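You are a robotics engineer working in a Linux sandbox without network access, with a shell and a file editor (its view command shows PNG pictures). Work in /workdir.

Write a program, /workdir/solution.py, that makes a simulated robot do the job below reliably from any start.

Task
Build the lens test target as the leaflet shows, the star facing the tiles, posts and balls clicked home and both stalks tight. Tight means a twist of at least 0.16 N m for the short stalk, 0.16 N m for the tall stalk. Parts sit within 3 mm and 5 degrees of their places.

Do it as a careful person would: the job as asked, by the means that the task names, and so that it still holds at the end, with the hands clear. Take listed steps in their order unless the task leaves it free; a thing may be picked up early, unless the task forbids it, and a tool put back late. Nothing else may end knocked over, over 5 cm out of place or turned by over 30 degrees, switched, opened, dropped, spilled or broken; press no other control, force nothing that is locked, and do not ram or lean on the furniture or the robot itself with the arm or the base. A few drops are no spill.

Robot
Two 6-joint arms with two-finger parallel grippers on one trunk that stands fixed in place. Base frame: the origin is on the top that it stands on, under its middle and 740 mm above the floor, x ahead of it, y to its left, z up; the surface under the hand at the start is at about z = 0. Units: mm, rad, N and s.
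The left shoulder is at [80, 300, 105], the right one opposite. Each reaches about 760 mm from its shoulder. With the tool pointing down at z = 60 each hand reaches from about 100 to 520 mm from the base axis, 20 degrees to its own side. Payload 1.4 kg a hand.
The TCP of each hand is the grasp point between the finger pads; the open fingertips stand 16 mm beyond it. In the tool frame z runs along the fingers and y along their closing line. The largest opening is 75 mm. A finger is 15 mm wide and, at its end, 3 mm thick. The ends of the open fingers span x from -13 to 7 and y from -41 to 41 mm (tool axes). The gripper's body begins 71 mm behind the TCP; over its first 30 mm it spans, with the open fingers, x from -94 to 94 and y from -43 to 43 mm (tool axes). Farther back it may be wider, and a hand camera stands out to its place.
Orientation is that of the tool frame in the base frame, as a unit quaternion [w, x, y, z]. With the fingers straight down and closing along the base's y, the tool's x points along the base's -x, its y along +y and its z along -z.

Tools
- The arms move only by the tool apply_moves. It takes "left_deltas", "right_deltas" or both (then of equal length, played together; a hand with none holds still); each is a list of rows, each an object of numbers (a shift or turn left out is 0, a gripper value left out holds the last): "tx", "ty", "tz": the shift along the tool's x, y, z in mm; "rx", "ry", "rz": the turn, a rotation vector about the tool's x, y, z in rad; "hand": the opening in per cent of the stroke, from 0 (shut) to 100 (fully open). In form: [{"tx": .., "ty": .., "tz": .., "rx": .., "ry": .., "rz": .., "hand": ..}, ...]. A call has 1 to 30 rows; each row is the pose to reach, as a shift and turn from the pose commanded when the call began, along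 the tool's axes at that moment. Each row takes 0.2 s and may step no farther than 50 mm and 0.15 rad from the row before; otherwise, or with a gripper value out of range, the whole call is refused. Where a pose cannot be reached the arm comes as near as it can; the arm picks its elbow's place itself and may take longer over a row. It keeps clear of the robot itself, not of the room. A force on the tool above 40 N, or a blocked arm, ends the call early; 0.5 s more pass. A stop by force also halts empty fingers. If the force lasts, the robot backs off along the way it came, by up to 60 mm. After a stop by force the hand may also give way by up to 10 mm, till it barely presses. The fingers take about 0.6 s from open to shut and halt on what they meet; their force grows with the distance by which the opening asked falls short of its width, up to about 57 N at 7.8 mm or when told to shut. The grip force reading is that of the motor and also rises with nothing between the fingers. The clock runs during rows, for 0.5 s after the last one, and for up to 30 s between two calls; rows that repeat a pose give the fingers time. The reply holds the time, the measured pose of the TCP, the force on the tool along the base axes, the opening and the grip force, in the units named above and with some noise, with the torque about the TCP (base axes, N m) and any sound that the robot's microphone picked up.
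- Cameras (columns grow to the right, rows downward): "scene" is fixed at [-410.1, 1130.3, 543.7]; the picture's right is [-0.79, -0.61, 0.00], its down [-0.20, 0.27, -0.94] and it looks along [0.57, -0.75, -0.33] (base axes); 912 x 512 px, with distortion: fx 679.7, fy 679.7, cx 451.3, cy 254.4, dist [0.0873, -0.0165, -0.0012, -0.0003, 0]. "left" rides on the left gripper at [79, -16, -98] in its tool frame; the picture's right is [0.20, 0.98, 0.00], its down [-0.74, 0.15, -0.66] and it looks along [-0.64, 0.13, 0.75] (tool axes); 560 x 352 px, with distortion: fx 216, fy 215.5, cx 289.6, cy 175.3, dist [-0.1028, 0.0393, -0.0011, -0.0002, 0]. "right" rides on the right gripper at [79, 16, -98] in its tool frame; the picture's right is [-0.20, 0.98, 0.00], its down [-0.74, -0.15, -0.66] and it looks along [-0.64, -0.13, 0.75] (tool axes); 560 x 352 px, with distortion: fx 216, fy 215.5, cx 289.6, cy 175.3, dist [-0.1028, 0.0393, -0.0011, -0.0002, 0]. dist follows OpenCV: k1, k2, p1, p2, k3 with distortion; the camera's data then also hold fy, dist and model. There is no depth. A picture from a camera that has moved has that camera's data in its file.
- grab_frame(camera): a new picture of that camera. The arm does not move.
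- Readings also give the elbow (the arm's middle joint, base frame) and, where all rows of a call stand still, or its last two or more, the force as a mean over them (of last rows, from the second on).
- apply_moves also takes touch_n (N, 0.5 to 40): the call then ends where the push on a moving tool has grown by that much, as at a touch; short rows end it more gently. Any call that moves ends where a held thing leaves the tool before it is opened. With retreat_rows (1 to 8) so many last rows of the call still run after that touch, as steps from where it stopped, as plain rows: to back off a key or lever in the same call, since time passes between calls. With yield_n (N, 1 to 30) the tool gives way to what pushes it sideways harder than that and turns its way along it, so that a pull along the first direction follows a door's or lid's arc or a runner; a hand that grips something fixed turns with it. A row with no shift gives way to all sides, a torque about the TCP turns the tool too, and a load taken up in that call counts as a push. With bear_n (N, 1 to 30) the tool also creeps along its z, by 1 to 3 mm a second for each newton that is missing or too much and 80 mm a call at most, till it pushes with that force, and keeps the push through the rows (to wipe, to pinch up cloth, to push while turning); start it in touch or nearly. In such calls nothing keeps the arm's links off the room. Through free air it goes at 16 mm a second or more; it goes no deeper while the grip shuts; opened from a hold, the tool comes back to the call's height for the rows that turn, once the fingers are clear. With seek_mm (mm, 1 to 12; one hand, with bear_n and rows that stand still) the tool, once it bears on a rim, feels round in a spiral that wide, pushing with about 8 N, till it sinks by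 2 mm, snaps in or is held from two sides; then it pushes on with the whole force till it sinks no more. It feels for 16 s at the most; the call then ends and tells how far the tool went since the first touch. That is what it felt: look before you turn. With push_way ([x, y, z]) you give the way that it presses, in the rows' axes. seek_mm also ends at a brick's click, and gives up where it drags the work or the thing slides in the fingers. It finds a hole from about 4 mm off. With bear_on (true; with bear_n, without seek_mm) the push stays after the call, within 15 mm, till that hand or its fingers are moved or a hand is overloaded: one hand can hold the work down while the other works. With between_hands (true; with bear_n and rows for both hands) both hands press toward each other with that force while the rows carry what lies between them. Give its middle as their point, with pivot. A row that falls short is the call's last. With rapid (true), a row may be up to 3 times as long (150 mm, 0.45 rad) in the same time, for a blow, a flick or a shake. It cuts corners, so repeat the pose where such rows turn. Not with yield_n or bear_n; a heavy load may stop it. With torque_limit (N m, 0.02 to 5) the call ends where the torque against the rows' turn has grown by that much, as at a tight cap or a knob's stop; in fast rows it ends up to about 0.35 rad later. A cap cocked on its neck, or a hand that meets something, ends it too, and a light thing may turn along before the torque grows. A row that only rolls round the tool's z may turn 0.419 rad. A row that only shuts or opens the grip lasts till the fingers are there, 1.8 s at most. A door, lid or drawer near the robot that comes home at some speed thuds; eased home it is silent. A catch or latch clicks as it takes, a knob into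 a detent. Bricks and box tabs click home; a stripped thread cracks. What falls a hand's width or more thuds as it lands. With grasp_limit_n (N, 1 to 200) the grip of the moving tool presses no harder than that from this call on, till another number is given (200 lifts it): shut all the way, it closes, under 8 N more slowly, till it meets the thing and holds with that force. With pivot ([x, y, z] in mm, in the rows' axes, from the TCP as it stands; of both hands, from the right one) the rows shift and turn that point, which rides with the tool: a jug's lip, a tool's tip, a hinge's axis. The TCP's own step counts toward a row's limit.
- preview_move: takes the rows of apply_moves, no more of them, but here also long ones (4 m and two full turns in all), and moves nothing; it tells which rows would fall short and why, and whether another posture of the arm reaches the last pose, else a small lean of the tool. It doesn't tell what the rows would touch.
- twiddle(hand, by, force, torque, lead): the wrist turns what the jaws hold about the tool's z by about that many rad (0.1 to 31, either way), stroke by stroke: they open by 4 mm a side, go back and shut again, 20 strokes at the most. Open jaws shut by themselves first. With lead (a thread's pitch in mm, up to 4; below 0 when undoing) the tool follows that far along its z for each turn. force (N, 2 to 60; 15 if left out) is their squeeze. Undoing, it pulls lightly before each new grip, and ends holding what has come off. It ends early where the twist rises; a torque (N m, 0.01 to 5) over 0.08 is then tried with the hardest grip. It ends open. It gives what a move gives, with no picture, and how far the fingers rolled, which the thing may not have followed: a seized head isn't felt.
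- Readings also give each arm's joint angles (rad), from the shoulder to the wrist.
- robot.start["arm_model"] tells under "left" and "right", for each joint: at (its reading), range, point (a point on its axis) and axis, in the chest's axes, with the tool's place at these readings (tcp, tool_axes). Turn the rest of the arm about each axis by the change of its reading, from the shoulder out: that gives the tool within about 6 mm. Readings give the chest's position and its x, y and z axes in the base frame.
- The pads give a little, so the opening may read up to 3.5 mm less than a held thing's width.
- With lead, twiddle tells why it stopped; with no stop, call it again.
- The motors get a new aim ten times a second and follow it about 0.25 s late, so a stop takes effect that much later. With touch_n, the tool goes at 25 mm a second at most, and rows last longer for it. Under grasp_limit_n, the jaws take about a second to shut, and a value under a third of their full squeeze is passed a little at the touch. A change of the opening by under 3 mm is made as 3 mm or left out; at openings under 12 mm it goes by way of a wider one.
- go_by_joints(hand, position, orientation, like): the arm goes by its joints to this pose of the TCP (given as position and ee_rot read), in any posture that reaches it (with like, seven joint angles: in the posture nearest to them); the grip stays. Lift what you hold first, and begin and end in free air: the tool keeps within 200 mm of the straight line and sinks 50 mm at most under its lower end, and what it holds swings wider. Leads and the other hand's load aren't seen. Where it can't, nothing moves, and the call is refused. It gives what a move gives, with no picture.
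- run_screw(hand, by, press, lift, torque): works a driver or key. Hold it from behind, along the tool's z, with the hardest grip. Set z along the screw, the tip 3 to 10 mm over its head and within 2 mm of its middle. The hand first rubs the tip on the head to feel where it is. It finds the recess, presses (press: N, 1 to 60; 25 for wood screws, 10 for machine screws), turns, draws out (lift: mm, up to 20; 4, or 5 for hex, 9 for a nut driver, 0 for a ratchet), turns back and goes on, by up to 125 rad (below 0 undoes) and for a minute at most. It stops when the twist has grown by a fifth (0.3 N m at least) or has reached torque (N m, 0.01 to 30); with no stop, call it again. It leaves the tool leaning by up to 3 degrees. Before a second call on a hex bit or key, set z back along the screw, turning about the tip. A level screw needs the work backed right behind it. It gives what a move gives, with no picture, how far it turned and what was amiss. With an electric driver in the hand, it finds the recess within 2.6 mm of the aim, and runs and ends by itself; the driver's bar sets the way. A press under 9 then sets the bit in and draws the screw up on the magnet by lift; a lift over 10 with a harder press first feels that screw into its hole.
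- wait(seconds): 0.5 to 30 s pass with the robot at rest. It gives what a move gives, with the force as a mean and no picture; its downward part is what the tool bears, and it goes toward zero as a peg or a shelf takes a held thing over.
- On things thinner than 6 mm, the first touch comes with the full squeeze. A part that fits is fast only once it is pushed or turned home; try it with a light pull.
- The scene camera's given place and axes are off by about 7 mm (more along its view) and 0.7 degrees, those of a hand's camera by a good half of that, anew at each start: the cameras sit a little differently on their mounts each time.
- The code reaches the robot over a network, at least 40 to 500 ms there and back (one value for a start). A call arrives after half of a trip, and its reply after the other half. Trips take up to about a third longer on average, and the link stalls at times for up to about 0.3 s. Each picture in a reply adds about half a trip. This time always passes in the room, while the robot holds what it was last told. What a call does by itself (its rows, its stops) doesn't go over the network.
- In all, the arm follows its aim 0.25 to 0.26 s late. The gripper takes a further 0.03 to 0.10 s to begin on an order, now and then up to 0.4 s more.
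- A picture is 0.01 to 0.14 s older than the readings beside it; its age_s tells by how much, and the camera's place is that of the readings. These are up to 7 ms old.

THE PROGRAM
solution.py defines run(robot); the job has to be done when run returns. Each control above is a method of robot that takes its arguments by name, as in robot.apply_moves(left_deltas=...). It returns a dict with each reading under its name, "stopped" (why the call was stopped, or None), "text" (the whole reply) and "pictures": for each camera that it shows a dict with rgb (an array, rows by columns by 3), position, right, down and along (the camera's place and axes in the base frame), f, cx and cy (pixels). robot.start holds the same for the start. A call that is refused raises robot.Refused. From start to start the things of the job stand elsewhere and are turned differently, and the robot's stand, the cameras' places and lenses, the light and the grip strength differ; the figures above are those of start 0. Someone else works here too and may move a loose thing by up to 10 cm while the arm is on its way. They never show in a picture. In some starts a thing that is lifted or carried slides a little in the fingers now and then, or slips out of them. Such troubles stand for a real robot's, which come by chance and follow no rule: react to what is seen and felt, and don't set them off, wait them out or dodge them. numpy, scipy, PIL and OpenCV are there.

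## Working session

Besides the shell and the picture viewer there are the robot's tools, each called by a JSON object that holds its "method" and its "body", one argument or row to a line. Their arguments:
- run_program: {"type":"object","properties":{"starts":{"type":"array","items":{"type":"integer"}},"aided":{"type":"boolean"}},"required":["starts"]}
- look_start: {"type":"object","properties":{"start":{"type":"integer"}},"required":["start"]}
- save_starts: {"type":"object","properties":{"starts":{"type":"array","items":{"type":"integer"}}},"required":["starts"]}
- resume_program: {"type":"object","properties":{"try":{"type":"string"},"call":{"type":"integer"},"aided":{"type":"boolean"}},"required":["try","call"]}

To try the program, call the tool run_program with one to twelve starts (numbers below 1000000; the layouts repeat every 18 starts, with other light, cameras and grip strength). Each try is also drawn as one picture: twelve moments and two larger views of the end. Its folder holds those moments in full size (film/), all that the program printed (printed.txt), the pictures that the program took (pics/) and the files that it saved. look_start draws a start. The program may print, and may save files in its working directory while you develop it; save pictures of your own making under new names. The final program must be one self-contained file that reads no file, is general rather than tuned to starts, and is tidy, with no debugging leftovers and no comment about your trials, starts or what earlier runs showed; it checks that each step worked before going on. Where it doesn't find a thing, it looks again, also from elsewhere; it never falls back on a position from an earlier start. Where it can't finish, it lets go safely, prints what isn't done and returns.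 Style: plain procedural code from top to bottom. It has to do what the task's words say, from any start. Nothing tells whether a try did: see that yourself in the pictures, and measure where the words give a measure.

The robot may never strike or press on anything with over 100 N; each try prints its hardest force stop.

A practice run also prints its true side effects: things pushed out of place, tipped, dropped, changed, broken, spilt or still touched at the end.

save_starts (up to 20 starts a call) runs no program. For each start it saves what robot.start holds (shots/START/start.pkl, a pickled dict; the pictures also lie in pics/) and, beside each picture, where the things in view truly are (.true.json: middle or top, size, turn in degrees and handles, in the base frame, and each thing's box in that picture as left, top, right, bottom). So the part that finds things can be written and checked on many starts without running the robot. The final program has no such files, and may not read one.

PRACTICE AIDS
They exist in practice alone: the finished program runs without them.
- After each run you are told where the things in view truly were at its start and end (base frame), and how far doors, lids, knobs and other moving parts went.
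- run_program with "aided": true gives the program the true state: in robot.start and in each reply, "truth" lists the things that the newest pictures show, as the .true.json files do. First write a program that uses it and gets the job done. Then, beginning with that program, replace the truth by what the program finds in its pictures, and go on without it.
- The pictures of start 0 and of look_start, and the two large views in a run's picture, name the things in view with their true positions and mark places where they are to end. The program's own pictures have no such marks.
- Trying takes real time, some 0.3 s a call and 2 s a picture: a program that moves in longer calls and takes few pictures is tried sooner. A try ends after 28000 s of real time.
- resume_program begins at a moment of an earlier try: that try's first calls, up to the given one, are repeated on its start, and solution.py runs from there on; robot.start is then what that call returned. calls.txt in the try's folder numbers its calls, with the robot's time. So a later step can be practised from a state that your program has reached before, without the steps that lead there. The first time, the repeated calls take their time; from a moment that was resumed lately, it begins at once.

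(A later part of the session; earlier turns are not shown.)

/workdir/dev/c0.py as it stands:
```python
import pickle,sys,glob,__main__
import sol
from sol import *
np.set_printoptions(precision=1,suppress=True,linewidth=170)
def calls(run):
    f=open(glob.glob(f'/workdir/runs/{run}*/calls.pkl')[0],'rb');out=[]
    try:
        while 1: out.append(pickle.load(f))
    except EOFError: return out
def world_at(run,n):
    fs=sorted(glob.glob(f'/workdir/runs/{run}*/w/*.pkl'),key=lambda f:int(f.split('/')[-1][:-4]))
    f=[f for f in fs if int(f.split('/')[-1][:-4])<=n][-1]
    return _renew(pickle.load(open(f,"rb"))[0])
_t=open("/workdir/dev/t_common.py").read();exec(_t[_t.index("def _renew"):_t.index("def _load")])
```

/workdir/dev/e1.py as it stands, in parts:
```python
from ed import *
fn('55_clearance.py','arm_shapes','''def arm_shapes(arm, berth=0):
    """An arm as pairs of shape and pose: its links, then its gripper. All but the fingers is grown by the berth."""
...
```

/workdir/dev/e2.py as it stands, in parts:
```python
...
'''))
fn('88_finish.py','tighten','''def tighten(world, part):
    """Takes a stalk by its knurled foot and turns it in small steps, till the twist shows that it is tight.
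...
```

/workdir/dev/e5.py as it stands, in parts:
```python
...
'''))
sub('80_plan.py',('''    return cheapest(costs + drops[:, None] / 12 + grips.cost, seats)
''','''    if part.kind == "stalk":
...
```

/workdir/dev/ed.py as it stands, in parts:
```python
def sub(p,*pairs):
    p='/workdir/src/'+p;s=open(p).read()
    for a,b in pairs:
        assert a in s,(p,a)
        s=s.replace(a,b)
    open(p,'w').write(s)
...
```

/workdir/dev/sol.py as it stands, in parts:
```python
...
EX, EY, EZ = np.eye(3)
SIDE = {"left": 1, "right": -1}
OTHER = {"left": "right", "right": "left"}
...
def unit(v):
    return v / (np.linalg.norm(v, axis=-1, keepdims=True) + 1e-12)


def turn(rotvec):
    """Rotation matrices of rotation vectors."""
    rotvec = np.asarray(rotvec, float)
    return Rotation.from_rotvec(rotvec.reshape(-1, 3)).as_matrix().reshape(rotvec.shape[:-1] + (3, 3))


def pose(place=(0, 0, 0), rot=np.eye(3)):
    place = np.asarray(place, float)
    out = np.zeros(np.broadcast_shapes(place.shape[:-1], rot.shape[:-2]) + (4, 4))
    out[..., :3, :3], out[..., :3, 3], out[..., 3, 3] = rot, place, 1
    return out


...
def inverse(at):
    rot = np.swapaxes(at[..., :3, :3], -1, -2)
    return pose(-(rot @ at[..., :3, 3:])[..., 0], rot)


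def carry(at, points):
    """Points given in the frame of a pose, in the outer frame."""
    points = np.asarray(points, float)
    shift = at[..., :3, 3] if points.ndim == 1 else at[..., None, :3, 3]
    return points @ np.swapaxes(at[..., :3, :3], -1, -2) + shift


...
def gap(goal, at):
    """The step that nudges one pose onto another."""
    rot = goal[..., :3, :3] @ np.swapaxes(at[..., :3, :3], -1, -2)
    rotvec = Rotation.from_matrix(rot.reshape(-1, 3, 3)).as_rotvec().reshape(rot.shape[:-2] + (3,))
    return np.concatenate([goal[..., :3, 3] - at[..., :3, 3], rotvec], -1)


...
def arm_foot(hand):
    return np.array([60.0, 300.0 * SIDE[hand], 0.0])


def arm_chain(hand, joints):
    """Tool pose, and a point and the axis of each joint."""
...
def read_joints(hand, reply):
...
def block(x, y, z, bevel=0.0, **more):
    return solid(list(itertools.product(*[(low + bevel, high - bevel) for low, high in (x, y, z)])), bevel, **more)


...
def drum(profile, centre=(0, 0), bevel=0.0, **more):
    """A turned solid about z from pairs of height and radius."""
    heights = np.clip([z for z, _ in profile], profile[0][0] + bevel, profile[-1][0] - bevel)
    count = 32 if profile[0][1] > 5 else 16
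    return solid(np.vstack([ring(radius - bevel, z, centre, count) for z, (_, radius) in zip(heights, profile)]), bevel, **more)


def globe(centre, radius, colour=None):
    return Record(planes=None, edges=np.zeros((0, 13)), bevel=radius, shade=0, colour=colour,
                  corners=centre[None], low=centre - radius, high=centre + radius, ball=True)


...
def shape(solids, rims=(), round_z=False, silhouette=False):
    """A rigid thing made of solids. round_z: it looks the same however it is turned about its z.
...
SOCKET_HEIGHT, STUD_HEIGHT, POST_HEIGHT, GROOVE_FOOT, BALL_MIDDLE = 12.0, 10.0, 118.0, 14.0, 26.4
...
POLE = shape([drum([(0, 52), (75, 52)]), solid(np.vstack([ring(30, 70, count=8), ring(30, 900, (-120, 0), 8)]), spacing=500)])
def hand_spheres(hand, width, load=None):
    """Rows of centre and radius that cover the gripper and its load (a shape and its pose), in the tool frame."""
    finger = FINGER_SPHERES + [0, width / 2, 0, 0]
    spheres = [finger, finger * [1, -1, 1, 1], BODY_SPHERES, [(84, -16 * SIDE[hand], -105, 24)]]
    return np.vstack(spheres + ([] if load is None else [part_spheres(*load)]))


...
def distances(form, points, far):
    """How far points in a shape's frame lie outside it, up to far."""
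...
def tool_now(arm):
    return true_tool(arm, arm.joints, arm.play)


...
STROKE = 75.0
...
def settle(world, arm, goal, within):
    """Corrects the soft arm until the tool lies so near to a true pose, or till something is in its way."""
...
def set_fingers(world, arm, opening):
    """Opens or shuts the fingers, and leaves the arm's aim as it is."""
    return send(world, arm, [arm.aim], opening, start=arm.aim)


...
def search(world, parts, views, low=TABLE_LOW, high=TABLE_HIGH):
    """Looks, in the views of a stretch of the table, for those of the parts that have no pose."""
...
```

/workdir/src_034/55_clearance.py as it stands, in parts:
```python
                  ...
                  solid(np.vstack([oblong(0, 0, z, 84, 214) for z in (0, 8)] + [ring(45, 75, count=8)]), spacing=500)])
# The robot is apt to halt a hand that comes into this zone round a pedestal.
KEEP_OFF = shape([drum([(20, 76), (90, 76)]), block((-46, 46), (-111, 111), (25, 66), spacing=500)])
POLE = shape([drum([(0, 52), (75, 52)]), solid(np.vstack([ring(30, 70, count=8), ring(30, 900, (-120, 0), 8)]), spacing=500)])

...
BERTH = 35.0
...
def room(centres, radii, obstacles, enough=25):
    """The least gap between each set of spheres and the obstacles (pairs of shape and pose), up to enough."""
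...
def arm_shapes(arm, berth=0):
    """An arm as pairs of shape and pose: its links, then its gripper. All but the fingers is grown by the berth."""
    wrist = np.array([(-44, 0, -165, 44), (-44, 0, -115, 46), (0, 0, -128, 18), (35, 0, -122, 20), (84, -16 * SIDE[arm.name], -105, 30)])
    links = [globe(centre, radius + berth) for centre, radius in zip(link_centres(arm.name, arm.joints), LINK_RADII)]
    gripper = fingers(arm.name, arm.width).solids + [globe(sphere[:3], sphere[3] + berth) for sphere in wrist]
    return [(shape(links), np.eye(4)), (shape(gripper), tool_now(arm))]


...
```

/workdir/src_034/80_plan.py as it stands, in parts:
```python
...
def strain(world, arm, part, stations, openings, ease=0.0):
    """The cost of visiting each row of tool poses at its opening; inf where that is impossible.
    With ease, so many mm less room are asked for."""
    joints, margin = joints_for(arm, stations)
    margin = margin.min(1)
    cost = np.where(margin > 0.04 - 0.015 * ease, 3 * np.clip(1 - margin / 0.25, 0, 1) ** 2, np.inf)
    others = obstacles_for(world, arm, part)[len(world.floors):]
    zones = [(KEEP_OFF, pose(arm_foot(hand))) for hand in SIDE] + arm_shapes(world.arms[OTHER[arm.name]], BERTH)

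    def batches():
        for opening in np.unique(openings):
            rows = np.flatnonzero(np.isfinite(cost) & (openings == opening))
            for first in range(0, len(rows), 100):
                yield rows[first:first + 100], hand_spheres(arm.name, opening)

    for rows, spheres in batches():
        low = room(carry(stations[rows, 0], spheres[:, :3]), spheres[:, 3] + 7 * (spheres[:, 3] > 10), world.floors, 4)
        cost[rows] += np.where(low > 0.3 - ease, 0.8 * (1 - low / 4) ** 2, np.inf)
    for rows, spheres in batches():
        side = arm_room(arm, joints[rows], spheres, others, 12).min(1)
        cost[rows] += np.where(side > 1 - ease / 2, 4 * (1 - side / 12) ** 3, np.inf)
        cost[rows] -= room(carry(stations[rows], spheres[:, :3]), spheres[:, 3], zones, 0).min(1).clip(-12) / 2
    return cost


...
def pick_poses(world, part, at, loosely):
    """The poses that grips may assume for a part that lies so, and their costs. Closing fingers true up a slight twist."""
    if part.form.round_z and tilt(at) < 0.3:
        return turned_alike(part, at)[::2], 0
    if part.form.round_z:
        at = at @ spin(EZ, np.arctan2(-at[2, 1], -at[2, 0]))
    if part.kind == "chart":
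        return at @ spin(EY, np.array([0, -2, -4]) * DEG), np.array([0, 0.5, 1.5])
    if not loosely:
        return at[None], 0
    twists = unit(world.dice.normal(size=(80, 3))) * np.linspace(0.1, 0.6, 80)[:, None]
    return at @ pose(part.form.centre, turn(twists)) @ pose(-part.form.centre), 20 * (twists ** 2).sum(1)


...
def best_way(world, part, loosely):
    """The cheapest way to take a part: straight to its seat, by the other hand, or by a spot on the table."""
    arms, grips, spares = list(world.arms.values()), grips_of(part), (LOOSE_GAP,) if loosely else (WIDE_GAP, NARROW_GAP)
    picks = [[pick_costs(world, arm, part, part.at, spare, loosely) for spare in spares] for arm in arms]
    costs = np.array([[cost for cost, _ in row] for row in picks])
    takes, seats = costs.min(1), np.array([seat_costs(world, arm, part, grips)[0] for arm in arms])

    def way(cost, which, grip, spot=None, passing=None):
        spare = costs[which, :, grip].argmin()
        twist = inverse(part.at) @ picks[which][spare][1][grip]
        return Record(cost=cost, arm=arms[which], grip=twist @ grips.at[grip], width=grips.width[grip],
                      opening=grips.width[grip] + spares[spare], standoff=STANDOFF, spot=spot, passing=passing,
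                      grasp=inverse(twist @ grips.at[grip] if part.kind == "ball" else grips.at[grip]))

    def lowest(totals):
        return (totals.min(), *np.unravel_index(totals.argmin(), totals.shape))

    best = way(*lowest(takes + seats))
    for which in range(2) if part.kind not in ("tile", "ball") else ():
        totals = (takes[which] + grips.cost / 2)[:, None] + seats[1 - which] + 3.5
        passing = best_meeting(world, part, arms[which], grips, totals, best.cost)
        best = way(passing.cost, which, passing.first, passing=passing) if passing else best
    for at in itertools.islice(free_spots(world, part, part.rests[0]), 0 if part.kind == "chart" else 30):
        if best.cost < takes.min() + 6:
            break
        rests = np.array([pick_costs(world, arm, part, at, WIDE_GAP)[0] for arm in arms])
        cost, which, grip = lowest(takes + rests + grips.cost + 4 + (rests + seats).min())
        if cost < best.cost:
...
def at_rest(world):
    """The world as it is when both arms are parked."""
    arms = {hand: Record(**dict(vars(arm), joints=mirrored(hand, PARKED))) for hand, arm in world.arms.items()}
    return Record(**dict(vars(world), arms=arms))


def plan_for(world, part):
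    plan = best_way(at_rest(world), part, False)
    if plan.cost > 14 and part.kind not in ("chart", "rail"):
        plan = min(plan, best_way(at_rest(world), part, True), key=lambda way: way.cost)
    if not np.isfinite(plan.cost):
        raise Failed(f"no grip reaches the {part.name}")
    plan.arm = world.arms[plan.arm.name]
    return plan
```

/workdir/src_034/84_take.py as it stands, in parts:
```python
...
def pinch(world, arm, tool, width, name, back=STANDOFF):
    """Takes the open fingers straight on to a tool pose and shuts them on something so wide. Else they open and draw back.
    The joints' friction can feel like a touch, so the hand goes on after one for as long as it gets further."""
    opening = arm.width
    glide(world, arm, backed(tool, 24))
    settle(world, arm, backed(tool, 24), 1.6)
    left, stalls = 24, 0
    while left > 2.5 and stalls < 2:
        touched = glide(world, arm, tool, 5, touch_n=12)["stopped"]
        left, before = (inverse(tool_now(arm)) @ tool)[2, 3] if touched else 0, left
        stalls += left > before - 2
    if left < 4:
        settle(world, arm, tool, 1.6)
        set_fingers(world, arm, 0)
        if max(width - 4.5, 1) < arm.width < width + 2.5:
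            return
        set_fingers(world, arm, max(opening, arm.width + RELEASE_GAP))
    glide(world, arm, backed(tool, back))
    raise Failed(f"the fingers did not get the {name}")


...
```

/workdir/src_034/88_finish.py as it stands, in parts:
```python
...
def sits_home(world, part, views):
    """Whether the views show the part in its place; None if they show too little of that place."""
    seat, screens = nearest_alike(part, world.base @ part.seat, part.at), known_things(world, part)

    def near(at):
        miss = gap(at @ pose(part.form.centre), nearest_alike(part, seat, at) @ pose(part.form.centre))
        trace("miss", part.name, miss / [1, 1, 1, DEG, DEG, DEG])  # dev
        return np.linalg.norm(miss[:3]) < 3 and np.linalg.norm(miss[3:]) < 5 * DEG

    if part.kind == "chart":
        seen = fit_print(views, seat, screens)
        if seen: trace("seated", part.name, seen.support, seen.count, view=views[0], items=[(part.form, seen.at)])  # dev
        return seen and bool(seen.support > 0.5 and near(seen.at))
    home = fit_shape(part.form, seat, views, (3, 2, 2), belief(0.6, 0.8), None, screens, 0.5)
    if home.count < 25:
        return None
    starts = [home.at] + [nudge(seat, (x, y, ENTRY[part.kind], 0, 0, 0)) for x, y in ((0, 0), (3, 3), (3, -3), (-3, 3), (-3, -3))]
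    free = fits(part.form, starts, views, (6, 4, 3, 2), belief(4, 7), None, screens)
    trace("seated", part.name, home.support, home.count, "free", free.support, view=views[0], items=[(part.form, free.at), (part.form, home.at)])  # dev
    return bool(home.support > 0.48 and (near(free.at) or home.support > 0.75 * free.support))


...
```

```bash
cd /workdir/dev; export OMP_NUM_THREADS=1; timeout 550 python3 mb.py 033 034 2>&1 | cut -c1-170; cat p2.py
```

```text
033_start41    ok 47 right gap 17 to 0 by link10 at [ 47.  25. 294.]
033_start42    ok 142 left gap 9 to 1 by link0 at [ -5. 248. 188.]
033_start43    ok 633 right gap 14 to 0 by [-68.  52. -54.   4.] at [ -1. -70.  88.]
033_start55    ok 834 left gap 2 to 2 by [-58. -47. -43.   3.] at [ 108. -286.  140.]
033_start56    ok 827 right gap 9 to 0 by [-85.  36. -75.  11.] at [60. 39. 83.]
033_start57    ok 22 left gap 18 to 0 by link10 at [ 49. -23. 293.]
034_start44 MET 735 right gap 34 to 2 by [-13.  27.   8.   1.] at [  91. -195.   61.]
034_start44 MET 751 right gap 33 to 2 by [-7. 26. 14.  1.] at [  95. -192.   56.]
034_start44 MET 781 right gap 30 to 2 by [  6. -26.  14.   1.] at [  93. -198.   58.]
034_start44 MET 797 right gap 27 to 2 by [  6. -26.  14.   1.] at [  92. -199.   54.]
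034_start44 MET 827 right gap 15 to 0 by link10 at [ 61. -31. 169.]
034_start44 MET 852 right gap 29 to 2 by [ 6. 33. 14.  1.] at [  97. -206.   61.]
034_start44 MET 880 left gap 30 to 0 by [  84.  -16. -105.   24.] at [ 38. -69. 130.]
034_start44 MET 883 left gap 30 to 0 by [  84.  -16. -105.   24.] at [ 39. -69. 130.]
034_start44 MET 886 left gap 30 to 0 by [  84.  -16. -105.   24.] at [ 39. -69. 130.]
034_start44 MET 914 left gap 31 to 2 by [ -7. -33.  14.   1.] at [  85. -190.   52.]
034_start44 MET 938 right gap 4 to 0 by link10 at [ 58. -11. 158.]
034_start44    ok 952 right gap 2 to 0 by link10 at [ 58.  -6. 166.]
034_start45    ok 145 left gap 18 to 1 by [  84.  -16. -105.   24.] at [147. 300. 154.]
034_start47    ok 22 left gap 15 to 0 by link10 at [ 46. -22. 295.]
034_start48    ok 753 left gap 5 to 2 by [  6. -38. -13.   2.] at [ 110. -261.   54.]
034_start49    ok 22 left gap 16 to 0 by link10 at [ 47. -25. 293.]
034_start50    ok 22 left gap 17 to 0 by link9 at [ 49.  -3. 330.]
034_start51    ok 22 left gap 17 to 0 by link10 at [ 49. -24. 291.]
034_start52    ok 124 left gap 15 to 1 by [ 6. 23.  1.  1.] at [117. 205.  23.]
034_start53    ok 22 left gap 18 to 0 by link9 at [ 49.  -5. 333.]
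034_start54    ok 23 left gap 16 to 0 by link10 at [ 48. -23. 293.]
034_start58    ok 47 right gap 14 to 0 by link10 at [ 45.  22. 293.]
034_start59    ok 22 left gap 20 to 0 by link9 at [ 51.  -5. 334.]
# planning only: goes through all parts with a kinematic arm
from p0 import *
import sol
from c0 import _renew
def follow(world,arm,curve,opening=None,pace=0):
    arm.joints=arm.aim=curve[-1]
    if opening: arm.width=opening
sol.follow=follow
def put(arm,tool): arm.joints=arm.aim=joints_for(arm,tool)[0]
for n in map(int,sys.argv[1:]):
    w=prep(n);_renew(w);out=[];t=time.time()
    for a in w.arms.values(): a.width=13;a.load=None
    for p in w.parts:
        if p.at is None: p.at=w.base@p.seat;continue
        if p.kind=='tile': p.at=w.base@p.seat;continue
        stage='plan'
        try:
            pl=plan_for(w,p)
            if pl.spot is not None: p.at=pl.spot;pl=plan_for(w,p)
            arm=pl.arm;stage='park';park(w,w.arms[OTHER[arm.name]]);stage='go'
            travel(w,arm,joints_for(arm,backed(p.at@pl.grip,pl.standoff))[0],pl.opening)
            put(arm,shifted(p.at@pl.grip,LIFT*EZ));arm.load,arm.grasp,arm.width,p.at=p,pl.grasp,pl.width,None
            if pl.passing:
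                stage='meet';carry_to(w,arm,pl.passing.at);tk=w.arms[OTHER[arm.name]];g=p.grips.at[pl.passing.second];wd=p.grips.width[pl.passing.second]
                p.at=pl.passing.at;stage='taker';travel(w,tk,joints_for(tk,backed(p.at@g,standoff(p,g)))[0],wd+WIDE_GAP)
                put(tk,p.at@g);tk.load,tk.grasp,tk.width,p.at=p,inverse(g),wd,None
                put(arm,backed(tool_now(arm),standoff(p,inverse(arm.grasp))));arm.load=None;arm.width+=8
                stage='giver';travel(w,arm,mirrored(arm.name,PARKED));arm=tk
            (c,),(seat,)=seat_costs(at_rest(w),arm,p,holding(arm));s=''
            if p.kind=='stalk':
                turns=roll_range(at_rest(w),arm,seat);seat=seat@spin(EZ,turns[0]);s='r%d'%(np.ptp(turns)/DEG)
            entry=(w.base@p.seat)[2,3]+ENTRY[p.kind]-seat[2,3]
            stage='carry';carry_to(w,arm,shifted(seat,(entry+HOVER)*EZ));stage='wit'
            W=call_witness(w,arm)
            if W: s+=' w%d'%np.linalg.norm((tool_now(W[0])@W[0].mount)[:3,3]-held_pose(arm)[:3,3])
            else: s+=' NOWIT'
            put(arm,seat@inverse(arm.grasp))
            if W and p.kind=='stalk': stage='witpark';travel(w,W[0],mirrored(W[0].name,PARKED))
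            put(arm,backed(tool_now(arm),30));arm.load=None;arm.width+=8;p.at=nearest_alike(p,w.base@p.seat,seat)
            if W and p.kind!='stalk': stage='witpark';travel(w,W[0],mirrored(W[0].name,PARKED))
            out.append(p.name[:2]+p.kind[:1]+':'+arm.name[0].upper()+'>'*bool(pl.passing)+s)
        except Failed as e:
            out.append('%s FAIL %s'%(p.name,stage))
            for a in w.arms.values(): a.load=None;a.joints=mirrored(a.name,PARKED)
        p.at=w.base@p.seat
    print(n,'%ds'%(time.time()-t),w.base[:2,3].round(),', '.join(out),flush=True)
```

```bash
cd /workdir/dev; cat ../src/32_parts.py ../src/30_shapes.py; sed -n 95,125p ../src/10_geometry.py; cat p0.py
```

```text
# ---------------------------------------------------------------- the parts and their seats on the base

BASE_TOP, MAT_TOP, POCKET = 28.0, 8.0, 7.0
TILE_ROWS = (("black", "grey", "white"), ("yellow", "purple", "teal"), ("blue", "green", "red"))
TILE_PLACES = {colour: (18 - 46 * row, 46 * column - 46) for row, colours in enumerate(TILE_ROWS)
               for column, colour in enumerate(colours)}
SOCKETS = {"right": (80, -85), "left": (80, 85)}
STUDS = {"short": (-68, 112.6), "tall": (5, 112.6)}
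STALK_HEIGHTS = {"short": 45.0, "tall": 80.0}
RAMP_PLACE = (-35, -114)
FOOT_WIDTH, THREAD_LEAD_IN, TIGHT = 25.6, 6.5, 0.16
SOCKET_HEIGHT, STUD_HEIGHT, POST_HEIGHT, GROOVE_FOOT, BALL_MIDDLE = 12.0, 10.0, 118.0, 14.0, 26.4

# Mean and spread of brightness, redness, blueness and roughness (see tints).
COLOURS = {
    "mat": ((0, 0, 0, 0), (0.35, 0.025, 0.03, 0.03)),
    "table": ((-0.1, 0.14, -0.19, 0), (0.35, 0.035, 0.045, 0.03)),
    "white": ((0.18, -0.04, 0.11, 0.02), (0.2, 0.04, 0.05, 0.06)),
    "grey": ((-0.45, -0.04, 0.13, 0.02), (0.25, 0.04, 0.06, 0.05)),
    "black": ((-1.4, -0.02, 0.09, 0.08), (0.45, 0.08, 0.13, 0.12)),
    "yellow": ((-0.15, 0.13, -1.4, 0.02), (0.4, 0.08, 0.35, 0.08)),
    "purple": ((-0.9, 0.62, 0.82, 0.04), (0.4, 0.2, 0.25, 0.1)),
    "teal": ((-0.25, -1.15, 0.19, 0.03), (0.4, 0.35, 0.15, 0.1)),
    "blue": ((-0.85, -0.33, 0.85, 0.04), (0.4, 0.18, 0.25, 0.1)),
    "green": ((-0.35, -0.78, -0.53, 0.03), (0.4, 0.25, 0.2, 0.1)),
    "red": ((-1.1, 1.08, 0.05, 0.04), (0.4, 0.25, 0.18, 0.1)),
    "orange": ((-0.45, 0.59, -0.55, 0.03), (0.35, 0.1, 0.2, 0.08)),
    "walnut": ((-0.85, 0.28, -0.35, 0.03), (0.35, 0.08, 0.12, 0.06)),
    "brass": ((-0.5, 0.23, -0.95, 0.08), (0.45, 0.08, 0.3, 0.08)),
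    "steel": ((-0.5, 0, 0.02, 0.06), (0.3, 0.04, 0.05, 0.06)),
    "mirror": ((-0.38, 0.01, 0.03, 0.11), (0.35, 0.06, 0.1, 0.04)),
    "scale": ((0.12, -0.03, 0.09, 0.07), (0.35, 0.05, 0.07, 0.08)),
    "print": ((-0.35, -0.02, 0.08, 0.09), (0.3, 0.03, 0.04, 0.07)),
}

BASE = shape([block((-100, 100), (-150, 150), (-16.3, 0), 0.4, spacing=6, shade=1)]
             + [block((x - 12.3, x + 12.3), (y - 14.4, y + 14.4), (0, SOCKET_HEIGHT), 0.5, spacing=4) for x, y in SOCKETS.values()]
             + [drum([(0, 2.9), (STUD_HEIGHT, 2.9)], place) for place in STUDS.values()],
             [rim(oblong(x, y, 0, 29.4, 29.4), POCKET) for x, y in TILE_PLACES.values()]
             + [rim(oblong(*RAMP_PLACE, 0, 101.3, 37.3), POCKET)]
             + [rim(oblong(x, y, SOCKET_HEIGHT, 16.9, 21), SOCKET_HEIGHT) for x, y in SOCKETS.values()])
MAT = shape([block((-185, 135), (-420, 420), (-BASE_TOP, MAT_TOP - BASE_TOP), spacing=8)])
LEAFLET = shape([solid([(x + 0.28 * z, y, z - BASE_TOP) for x in (143, 260) for y in (-205, 205) for z in (0, 285)], spacing=500)])
# Other things may lie on the table beyond the ends of the mat.
OUTSKIRTS = shape([block((-200, 400), y, (-BASE_TOP, 60), spacing=5000) for y in ((-1200, -570), (570, 1200))])
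TABLE = shape([block((-2000, 2000), (-2000, 2000), (-500, 0), spacing=5000)])
HOLDER_PLACES = {"right post": (40, -265), "left post": (40, -200), "star chart": (102, -270)}
HOLDERS = shape([block((x - a, x + a), (y - b, y + b), (MAT.high[2], MAT.high[2] + height), 0.4)
                 for (x, y), (a, b, height) in zip(HOLDER_PLACES.values(), [(14, 15.5, 11.5)] * 2 + [(7.5, 87.5, 14)])])

TILES = {colour: shape([block((-13.95, 13.95), (-13.95, 13.95), (0, 17.9), 0.8, colour=colour)]) for colour in TILE_PLACES}
POST = shape([block(x, (-9.9, 9.9), (0, POST_HEIGHT), 0.4, spacing=4, colour="steel") for x in ((2.65, 8), (-8, -2.65))]
             + [block((-3, 3), (-4.8, 4.8), (0, POST_HEIGHT - 0.1), spacing=8, colour="steel"),
                drum([(POST_HEIGHT - 1, 3), (129.3, 3), (130.8, 1.8)])])
# The chart's face as it is seen, from its middle, and the black patches on it: the star's spokes and the broader bars.
FACE = pose((-2, 0, 51), np.array([-EY, EZ, -EX]).T)
INK = ([carry(spin(EZ, -spoke * 15 * DEG), np.array([(9.5, 0, 0), (9.42, -1.24, 0), (43.5, -5.73, 0), (43.9, 0, 0)]))
        for spoke in range(24)]
       + [oblong(x, y, 0, 20.7, width) for x in (-56.25, 56.25)
          for y, width in ((39, 4.9), (27.7, 4.9), (16.8, 3.9), (7.8, 3.9), (-0.7, 2.9), (-7.5, 2.9))])
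CHART = shape([block((-2, 2), (-79, 79), (0, 102), 0.4, spacing=3, colour="print")], [mark(carry(FACE, patch), -1, 6) for patch in INK])
RAIL = shape([block((-10, 10), (-100, 100), (0, 12), 0.5, spacing=3, colour="orange")],
             [rim(ring(3.7, 12, (0, y), 16), 12) for y in (-85, 85)])
SLOPE = pose((0, 0, 43.2), turn(-np.arctan(0.503) * EY))
RAMP = shape([prism([(-49.9, 0), (49.9, 0), (49.9, 68.2), (-49.9, 18)], 18.05, spacing=3),
              prism([(-49, 0), (49, 0), (49, 45), (-49, 2)], 17.8, spacing=None, colour="walnut"),
              prism([(-49, 18), (-47, 15), (49, 63), (49, 67)], 15, spacing=None, colour="scale")],
             [mark(carry(SLOPE, oblong(0.5, 0, 0.4, 109.3, 32.6)), 1)]
             + [mark(carry(SLOPE, oblong(0.5 + 25.05 * line, -7, 0.4, 1.25, 14)), -1) for line in range(-2, 3)])
STALKS = {kind: shape([drum([(0, 12.8), (14, 12.8)], bevel=0.5, colour=colour), drum([(13, 6.45), (top, 6.45)], colour=colour),
                       drum([(top - 1, 3), (top + 7.7, 3), (top + 8.9, 2)])], round_z=True)
          for (kind, top), colour in zip(STALK_HEIGHTS.items(), ("brass", "black"))}
BALLS = {colour: shape([globe(BALL_MIDDLE * EZ, 18.95, colour), drum([(0, 9), (14, 9)], colour="black")], round_z=True)
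         for colour in ("mirror", "grey")}


def new_part(kind, name, form, seat, rests, turns):
    """seat: its pose on the base. rests: the tilts (rotation vectors in degrees) in which it can lie.
    turns: in how many ways about z it fits its seat."""
    return Record(kind=kind, name=name, form=form, seat=pose(seat), rests=pose(rot=turn(np.array(rests) * DEG)), turns=turns,
                  at=None, last=None, lost=False, shunned=[], placed=False, fast=False)


def new_parts():
    """The parts in the order of the leaflet."""
    upright, over_x, over_y = (0, 0, 0), (90, 0, 0), (0, 90, 0)
    parts = [new_part("tile", colour + " tile", TILES[colour], (x, y, -POCKET), [upright, over_x], 4)
             for colour, (x, y) in TILE_PLACES.items()]
    parts += [new_part("post", side + " post", POST, (x, y, 0), [upright, over_x, over_y], 2) for side, (x, y) in SOCKETS.items()]
    x = SOCKETS["left"][0]
    parts += [new_part("chart", "star chart", CHART, (x, 0, GROOVE_FOOT), [upright], 1),
              new_part("rail", "rail", RAIL, (x, 0, POST_HEIGHT), [upright, over_y], 2),
              new_part("ramp", "ramp", RAMP, (*RAMP_PLACE, -POCKET), [upright, over_x, (-90, 0, 0)], 1)]
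    parts += [new_part("stalk", kind + " stalk", STALKS[kind], (x, y, 0), [upright, (0, lying, 0)], 24)
              for (kind, (x, y)), lying in zip(STUDS.items(), (101.5, 95.5))]
    parts += [new_part("ball", colour + " ball", BALLS[colour], (*STUDS[kind], STALK_HEIGHTS[kind]), [(0, 77, 0), upright], 24)
              for colour, kind in zip(BALLS, STUDS)]
    return parts


# ---------------------------------------------------------------- the gripper

def camera_mount(hand):
    side = SIDE[hand]
    along = unit(np.array([-0.643, 0.1335 * side, 0.7542]))
    right = unit(np.cross(along, EZ))
    return pose([78.6, -16.3 * side, -98], np.array([right, np.cross(along, right), along]).T)


BLADE = [(6, -0.2, 15), (6, 2.7, 15), (-7.4, -0.2, 13.9), (-7.4, 2.7, 13.9), (6, -0.2, -11.8), (6, 7.5, -11.8),
         (6, 3.3, -61.9), (6, 7.5, -61.9), (-74.4, 3.7, -61.9), (-74.4, 7.7, -61.9)]
WEDGE = [(6, 7.5, -11.8), (6, 5.5, -11.8), (-14, 1.8, -11.8), (6, 25.2, -54.1), (-50, 24.2, -54.1)]


@functools.lru_cache(maxsize=None)
def fingers_at(hand, tenths):
    solids = [block((-85, -5), (-45, 45), (-90, -70), spacing=None)]
    for side in (1, -1):
        carriage = side == SIDE[hand]
        z, y = (-64, 22.5) if carriage else (-61.9, 25.1)
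        pieces = [BLADE, WEDGE + [(6, y, z), (6, 4.3, z), (-62, 3.8, z), (-62, 25.1, z)]]
        if carriage:
            pieces.append(list(itertools.product((6.5, -40), (-35.4, y), (z, -70))))
        solids += [solid((np.array(corners) + tenths / 20 * EY) * [1, side, 1], shade=1) for corners in pieces]
    for piece in solids:
        piece.edges[:, 12] = 0
    return shape(solids, silhouette=True)


def fingers(hand, width):
    """The fingers' shape in the tool frame at an opening."""
    return fingers_at(hand, round(10 * width))
# ---------------------------------------------------------------- arm kinematics

JOINT_LOW = np.array([-2.58, -1.535, 0.035, -1.535, -1.535, -2.059])
JOINT_HIGH = np.array([2.58, 2.059, 3.054, 1.535, 1.535, 2.059])
WRIST_TO_TCP = np.array([44.0, 0.0, 166.3])
DOWN = np.diag([-1.0, 1.0, -1.0])


def arm_foot(hand):
    return np.array([60.0, 300.0 * SIDE[hand], 0.0])


def arm_chain(hand, joints):
    """Tool pose, and a point and the axis of each joint."""
    yaw, pitch = joints[..., :1], np.cumsum(joints[..., 1:4], -1)[..., None]
    out, across = np.cos(yaw) * EX + np.sin(yaw) * EY, np.cos(yaw) * EY - np.sin(yaw) * EX
    along = np.sin(pitch) * out[..., None, :] + np.cos(pitch) * EZ
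    above = np.sin(pitch) * EZ - np.cos(pitch) * out[..., None, :]
    foot = arm_foot(hand) + 105 * EZ + 0 * out
    shoulder = foot + 20 * out
    elbow = shoulder + 264 * along[..., 0, :]
    knuckle = elbow + 245 * along[..., 1, :] + 60 * above[..., 1, :]
    wrist = knuckle + 74 * along[..., 2, :]
    rot = np.stack([above[..., 2, :], across, -along[..., 2, :]], -1)
    rot = rot @ turn(joints[..., 4:5] * EX) @ turn(joints[..., 5:] * EZ) @ DOWN
    points = np.stack([foot, shoulder, elbow, knuckle, wrist, wrist], -2)
    axes = np.stack([EZ + 0 * out, across, across, across, above[..., 2, :], -rot[..., 2]], -2)
    return pose(wrist + rot @ WRIST_TO_TCP, rot), points, axes


def arm_solve(hand, tool):
from d2 import *
_t=open('/workdir/dev/t_common.py').read();exec(_t[_t.index('def _renew'):_t.index('def _load')])
def pit(g): return round(np.arccos(-g[2,2].clip(-1,1))/DEG)
def prep(n):
    w,V=det(n)
    for p in w.parts: p.placed=False
    _renew(w)
    for a in w.arms.values(): a.joints=mirrored(a.name,PARKED)
    for p in w.parts:
        if p.name in HOLDER_PLACES: p.at=pose(np.r_[p.at[:2,3],MAT_TOP],w.base[:3,:3])
        elif p.at is not None: p.at=settled(w,p,p.at)
    return w
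if __name__=='__main__':
  for n in map(int,sys.argv[1:]):
    w=prep(n);out=[];t=time.time()
    for p in w.parts:
        if p.at is None: continue
        try:
            t1=time.time();pl=plan_for(w,p);t1=time.time()-t1
            (pl.cost>2 or pl.spot is not None) and out.append('%s:%s%.1f/%d%s%s'%(p.name[:2]+p.kind[:1],pl.arm.name[0].upper(),pl.cost,pit(inverse(pl.grasp)),'*' if pl.spot is not None else '>%d[%d,%d]'%(pit(p.grips.at[pl.passing.second]),standoff(p,inverse(pl.grasp)),standoff(p,p.grips.at[pl.passing.second])) if pl.passing else '','(%ds)'%t1 if t1>6 else ''))
        except Failed as e: out.append(p.name+' FAIL')
        p.at=w.base@p.seat
    print(n,'%ds'%(time.time()-t),w.base[:2,3].round(),' '.join(out),flush=True)
```

```bash
cd /workdir/dev; export OMP_NUM_THREADS=1; cat > mb2.py <<'E'
from c0 import *
import re
K=shape([globe((0,y,38),40) for y in np.linspace(-73,73,13)]+[globe((0,0,106),61)])
G0=[(K,pose(arm_foot(h))) for h in SIDE]+[(POLE,np.eye(4))]
for d in sorted(glob.glob('/workdir/runs/0[2-9]*')):
    run=d.split('/')[-1]
    if len(sys.argv)>1 and not any(a in run for a in sys.argv[1:]): continue
    try: C=calls(run)
    except Exception: continue
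    last=None;least=[]
    for n,k,kw,r in C:
        if 'left_width' not in r or k!='apply_moves': continue
        m=re.search(r'(left|right) hand out of reach.*?\((.*?)\)',r.get('text',''))
        hand='left' if 'left_deltas' in kw else 'right'
        j=read_joints(hand,r);tool=arm_chain(hand,j)[0];h=hand_spheres(hand,75)
        S=np.c_[carry(tool,h[:,:3]),h[:,3]]
        G=np.array([distances(f,carry(inverse(at),S[:,:3]),200)-S[:,3] for f,at in G0]);t,i=np.unravel_index(G.argmin(),G.shape)
        s='%d %s gap %.0f to %d by %s at %s'%(n,hand,G.min(),t,h[i].round(),S[i,:3].round())
        if m and 'body' in m[2]:
            if last is None or last<n-2: print(run,'MET',s)
            last=n
        else: least.append((G.min(),s))
    for g,s in sorted(least)[:1]:
        if g<12: print(run,'   ok',s)
E
timeout 570 python3 mb2.py 028 029 030 031 032 033 034 2>&1 | cut -c1-170
```

```text
Traceback (most recent call last):
  File "/workdir/dev/mb2.py", line 3, in <module>
    K=shape([globe((0,y,38),40) for y in np.linspace(-73,73,13)]+[globe((0,0,106),61)])
             ~~~~~^^^^^^^^^^^^^
  File "/workdir/dev/sol.py", line 263, in globe
    corners=centre[None], low=centre - radius, high=centre + radius, ball=True)
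            ~~~~~~^^^^^^
TypeError: tuple indices must be integers or slices, not NoneType
```

```bash
cd /workdir/dev; export OMP_NUM_THREADS=1; sed -n 1,145p ../src/20_solids.py | grep -n -A8 "def globe\|def shape"; sed -i 's/globe((0,y,38),40)/globe(y*EY+38*EZ,40)/; s/globe((0,0,106),61)/globe(106*EZ,61)/' mb2.py; timeout 570 python3 mb2.py 028 029 030 031 032 033 034 2>&1 | cut -c1-170
```

```text
54:def globe(centre, radius, colour=None):
55-    return Record(planes=None, edges=np.zeros((0, 13)), bevel=radius, shade=0, colour=colour,
56-                  corners=centre[None], low=centre - radius, high=centre + radius, ball=True)
57-
58-
59-def moved(piece, shift):
60-    """A copy of a solid that lies a shift away."""
61-    planes = None if piece.ball else np.c_[piece.planes[:, :3], piece.planes[:, 3] - piece.planes[:, :3] @ shift]
62-    return Record(**dict(vars(piece), planes=planes, edges=piece.edges + np.r_[shift, np.zeros(10)], corners=piece.corners + shift,
--
84:def shape(solids, rims=(), round_z=False, silhouette=False):
85-    """A rigid thing made of solids. round_z: it looks the same however it is turned about its z.
86-    silhouette: only its outermost edges show."""
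87-    pieces = list(solids) + list(rims)
88-    counts = [len(piece.edges) for piece in pieces]
89-    edges = np.vstack([piece.edges for piece in pieces])
90-    low, high = np.min([s.low for s in solids], 0), np.max([s.high for s in solids], 0)
91-    return Record(solids=list(solids), rims=list(rims), point=edges[:, :3], way=edges[:, 3:6], first=edges[:, 6:9], second=edges[:, 9:12],
92-                  sharp=edges[:, 12] > 0, bevel=np.repeat([piece.bevel for piece in pieces], counts),
028_start26    ok 254 left gap -5 to 0 by [  6.  63. -54.   4.] at [110. 267. 110.]
028_start27    ok 171 left gap 7 to 0 by [-22. -63. -65.   4.] at [127. 296.  82.]
028_start28 MET 648 right gap -19 to 1 by [  84.   16. -105.   24.] at [  82. -207.   71.]
028_start28 MET 664 right gap -20 to 1 by [  84.   16. -105.   24.] at [  82. -206.   71.]
028_start28    ok 663 right gap -19 to 1 by [  84.   16. -105.   24.] at [  82. -206.   71.]
028_start29    ok 387 left gap 3 to 0 by [  84.  -16. -105.   24.] at [ 86. 169.  59.]
029_start26    ok 512 left gap 6 to 2 by [-58. -58. -43.   3.] at [60.  8. 84.]
030_start32 MET 398 left gap -8 to 0 by [  84.  -16. -105.   24.] at [ 54. 181.  69.]
030_start32    ok 411 left gap -8 to 0 by [  84.  -16. -105.   24.] at [ 54. 181.  69.]
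030_start33    ok 148 left gap 0 to 0 by [  6. -63. -65.   4.] at [124. 303. 112.]
030_start34 MET 109 right gap -6 to 0 by [-19.  43.   1.   1.] at [ 82. 202.  48.]
030_start34    ok 115 right gap -7 to 0 by [-19.  43.   1.   1.] at [ 82. 202.  47.]
030_start35 MET 405 left gap -10 to 0 by [  6. -53. -32.   3.] at [ 75. 205.  57.]
030_start35    ok 807 left gap -23 to 0 by [  6.  63. -54.   4.] at [ 99. 303. 119.]
032_start36    ok 658 right gap -7 to 1 by [  6.  49. -22.   2.] at [  49. -195.   45.]
032_start38    ok 452 right gap 1 to 1 by [  6. -63. -54.   4.] at [ 121. -322.  113.]
032_start39    ok 170 left gap 5 to 0 by [  84.  -16. -105.   24.] at [ 43. 385. 130.]
032_start40    ok 438 left gap 0 to 0 by [  84.  -16. -105.   24.] at [ 91. 190.  80.]
032_start46 MET 379 right gap -16 to 1 by [  84.   16. -105.   24.] at [  80. -198.   71.]
032_start46 MET 395 right gap -15 to 1 by [  84.   16. -105.   24.] at [  80. -198.   71.]
032_start46    ok 393 right gap -16 to 1 by [  84.   16. -105.   24.] at [  80. -198.   71.]
033_start42    ok 142 left gap -7 to 0 by [-36.  63. -65.   4.] at [103. 335. 121.]
033_start43    ok 127 left gap 9 to 0 by [  6.  63. -65.   4.] at [114. 251. 101.]
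033_start55    ok 840 left gap -18 to 1 by [-35. -53. -32.   3.] at [  99. -278.  118.]
033_start56    ok 412 right gap -4 to 1 by [  6. -63. -54.   4.] at [ 118. -318.  110.]
033_start57    ok 157 left gap 6 to 0 by [  84.  -16. -105.   24.] at [ 43. 386. 130.]
034_start44 MET 735 right gap -5 to 1 by [-25.  44.  -6.   1.] at [  71. -209.   67.]
034_start44 MET 751 right gap -7 to 1 by [-25.  44.  -6.   1.] at [  68. -207.   65.]
034_start44 MET 781 right gap -2 to 1 by [  6. -40.  14.   1.] at [  90. -211.   58.]
034_start44 MET 797 right gap -4 to 1 by [  6. -40.  14.   1.] at [  90. -213.   55.]
034_start44 MET 827 right gap -1 to 1 by [-7. 40. 14.  1.] at [  89. -203.   51.]
034_start44 MET 852 right gap 3 to 1 by [-7. 40. 14.  1.] at [  83. -200.   65.]
034_start44 MET 880 left gap 2 to 1 by [ -7. -40.  14.   1.] at [  82. -197.   60.]
034_start44 MET 883 left gap 3 to 1 by [ -7. -40.  14.   1.] at [  82. -197.   60.]
034_start44 MET 886 left gap 3 to 1 by [ -7. -40.  14.   1.] at [  82. -197.   60.]
034_start44 MET 914 left gap 0 to 1 by [ -7. -40.  14.   1.] at [  79. -194.   55.]
034_start44 MET 938 right gap 2 to 1 by [-7. 40. 14.  1.] at [  81. -200.   64.]
034_start44    ok 394 right gap -8 to 2 by [  6.  63. -65.   4.] at [ 40. -26.  55.]
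034_start45    ok 415 right gap 7 to 2 by [ -9.  63. -54.   4.] at [62. -1. 69.]
034_start47    ok 414 left gap -2 to 2 by [ -9. -63. -54.   4.] at [52. 12. 74.]
034_start48    ok 754 left gap -11 to 1 by [ -9. -63. -54.   4.] at [  98. -263.  103.]
034_start50    ok 161 left gap 8 to 0 by [-68.  63. -54.   4.] at [ 86. 412.  57.]
034_start51    ok 150 left gap 4 to 0 by [  6. -63. -65.   4.] at [127. 310. 117.]
034_start52    ok 120 left gap -7 to 0 by [  6.  63. -65.   4.] at [ 88. 252. 122.]
034_start54    ok 663 right gap -7 to 1 by [  6.  49. -22.   2.] at [  49. -195.   47.]
034_start58    ok 433 left gap 6 to 2 by [-45. -58. -43.   3.] at [55. 23. 84.]
```

```bash
cd /workdir/dev; export OMP_NUM_THREADS=1; python3 - <<'E'
from ed import *
sub('55_clearance.py',('''# The robot is apt to halt a hand that comes into this zone round a pedestal.
KEEP_OFF = shape([drum([(20, 76), (90, 76)]), block((-46, 46), (-111, 111), (25, 66), spacing=500)])
''','''# The robot halts a hand that would, with its fingers fully open, reach into this zone round a pedestal.
KEEP_OFF = shape([globe(y * EY + 38 * EZ, 40) for y in np.linspace(-73, 73, 11)] + [globe(106 * EZ, 50)])
'''))
sub('80_plan.py',('''    zones = [(KEEP_OFF, pose(arm_foot(hand))) for hand in SIDE] + arm_shapes(world.arms[OTHER[arm.name]], BERTH)
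''','''    berth, wide = arm_shapes(world.arms[OTHER[arm.name]], BERTH), hand_spheres(arm.name, STROKE)
    zones = [(KEEP_OFF, pose(arm_foot(hand))) for hand in SIDE]
'''),('''        cost[rows] -= room(carry(stations[rows], spheres[:, :3]), spheres[:, 3], zones, 0).min(1).clip(-12) / 2
''','''        cost[rows] -= room(carry(stations[rows], spheres[:, :3]), spheres[:, 3], berth, 0).min(1).clip(-12) / 2
        cost[rows] += (12 - room(carry(stations[rows], wide[:, :3]), wide[:, 3], zones, 12).min(1)) ** 2 / 24
'''))
E
python3 build.py; cat > q1.py <<'E'
from c0 import *
import time
for run,n,name in (('034_start44',718,'grey ball'),('034_start44',158,'yellow tile')):
    w=world_at(run,n);p=[p for p in w.parts if p.name==name][0]
    for q in w.parts:
        if hasattr(q,'grips'): del q.grips
    print(p.name,p.at[:3,3],p.at[:3,2].round(2),len(p.shunned));p.shunned=[]
    for loosely in (False,True,True,True):
        t=time.time();pl=best_way(at_rest(w),p,loosely);tool=p.at@pl.grip
        h=hand_spheres(pl.arm.name,75)
        print(loosely,'%.1f'%pl.cost,pl.arm.name,pl.spot is not None,tool[:3,3],(tool[:3,1]*100).round(),(tool[:3,2]*100).round(),room(carry(tool,h[:,:3])[None],h[:,3],[(KEEP_OFF,pose(arm_foot(x))) for x in SIDE]),'%.0fs'%(time.time()-t))
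E
python3 q1.py
```

```text
grey ball [ 126.5 -170.3   13. ] [-1.   0.1  0.2] 0
False 22.7 right True [ 102.  -167.6   27.9] [11. 99.  0.] [-22.   2. -97.] [-4.6] 1s
True 9.0 left False [  98.9 -165.7   28.1] [-22.  92. -33.] [ 14. -30. -94.] [6.4] 3s
True 10.1 left False [  99.3 -165.7   27.7] [-21.  92. -33.] [  9. -32. -94.] [6.] 4s
True 12.1 right False [  97.  -168.3   27.4] [-38.  88. -27.] [ 38. -12. -92.] [7.1] 4s
yellow tile [143.3 305.1   5.4] [-0.4 -0.1  0.9] 0
False inf left False [133.8 311.   26.2] [92. 12. 38.] [ 38. -57. -73.] [-55.3] 2s
True 13.2 left False [146.4 304.5  29.6] [-40.  91.  15.] [-58. -12. -80.] [18.3] 4s
True inf left False [133.7 312.1  25.5] [90.  8. 42.] [ 37. -64. -67.] [-52.9] 6s
True 10.0 left False [145.7 303.8  29.4] [-38.  91.  17.] [-61. -11. -79.] [18.] 4s
```

```bash
cd /workdir/dev; export OMP_NUM_THREADS=1; python3 - <<'E'
from ed import *
sub('80_plan.py',('''    twists = unit(world.dice.normal(size=(80, 3))) * np.linspace(0.1, 0.6, 80)[:, None]
    return at @ pose(part.form.centre, turn(twists)) @ pose(-part.form.centre), 20 * (twists ** 2).sum(1)
''','''    most, middle = (0.9, BALL_MIDDLE * EZ) if part.kind == "ball" else (0.6, part.form.centre)
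    shares = np.linspace(0.15, 1, 80)
    return at @ pose(middle, turn(most * shares[:, None] * unit(world.dice.normal(size=(80, 3))))) @ pose(-middle), 7 * shares ** 2
'''),
('''    """The cheapest way to take a part: straight to its seat, by the other hand, or by a spot on the table."""
''','''    """The cheapest way to take a part: straight to its seat, by the other hand, or by a spot on the table.
    A part that is taken loosely sits askew in the fingers, so it goes by the table."""
'''),
('''    best = way(*lowest(takes + seats))
    for which in range(2) if part.kind not in ("tile", "ball") else ():
''','''    best = Record(cost=np.inf) if loosely else way(*lowest(takes + seats))
    for which in () if loosely or part.kind in ("tile", "ball") else range(2):
'''),
('''    if plan.cost > 14 and part.kind not in ("chart", "rail"):
        plan = min(plan, best_way(at_rest(world), part, True), key=lambda way: way.cost)
''','''    for enough in () if part.kind in ("chart", "rail") else (14, 18, 22, 26):
        if plan.cost > enough:
            plan = min(plan, best_way(at_rest(world), part, True), key=lambda way: way.cost)
'''))
sub('84_take.py',('''        settle(world, arm, tool, 1.6)
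        set_fingers(world, arm, 0)
''','''        settle(world, arm, tool, 1.6)
    if left < 4 and np.linalg.norm(gap(tool, tool_now(arm))[:3]) < 7:
        set_fingers(world, arm, 0)
'''))
sub('88_finish.py',('''    return bool(home.support > 0.48 and (near(free.at) or home.support > 0.75 * free.support))
''','''    return bool(home.support > 0.48 and (near(free.at) or home.support > (0.75 if len(views) > 2 else 0.9) * free.support))
'''))
E
python3 build.py; cat > q1.py <<'E'
from c0 import *
import time
for run,n,name in (('034_start44',718,'grey ball'),('034_start44',158,'yellow tile')):
    w=world_at(run,n);p=[p for p in w.parts if p.name==name][0]
    for q in w.parts:
        if hasattr(q,'grips'): del q.grips
    print(p.name,p.at[:3,3],p.at[:3,2].round(2),len(p.shunned));p.shunned=[]
    for k in range(3):
        t=time.time();pl=plan_for(w,p);tool=p.at@pl.grip
        h=hand_spheres(pl.arm.name,75)
        print('%.1f'%pl.cost,pl.arm.name,pl.spot is not None,tool[:3,3],(tool[:3,1]*100).round(),(tool[:3,2]*100).round(),room(carry(tool,h[:,:3])[None],h[:,3],[(KEEP_OFF,pose(arm_foot(x))) for x in SIDE]),'%.0fs'%(time.time()-t))
E
python3 q1.py; grep -h -B0 "PLAN" ../runs/034*/printed.txt | awk '{for(i=1;i<=NF;i++) if($i=="left"||$i=="right"){ if ($(i+1)+0>10) print; }}' | cut -c1-150 | head -40
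```

```text
grey ball [ 126.5 -170.3   13. ] [-1.   0.1  0.2] 0
8.9 right True [  97.8 -167.4   27.5] [-41.  90. -16.] [ 25.  -6. -97.] [9.6] 4s
9.4 right True [ 100.2 -167.2   28. ] [-35.  93.  -6.] [  -2.   -7. -100.] [11.8] 5s
9.6 right True [ 100.2 -166.7   27.9] [-35.  93. -12.] [ -2. -13. -99.] [11.8] 4s
yellow tile [143.3 305.1   5.4] [-0.4 -0.1  0.9] 0
16.7 left True [146.4 304.5  29.6] [-40.  91.  15.] [-58. -12. -80.] [18.3] 6s
12.5 left True [143.4 303.4  30.1] [-49.  86.  15.] [-47. -11. -88.] [13.] 11s
15.4 left True [142.5 304.9  29.3] [-66.  75.   8.] [-37. -22. -90.] [8.4] 11s
```

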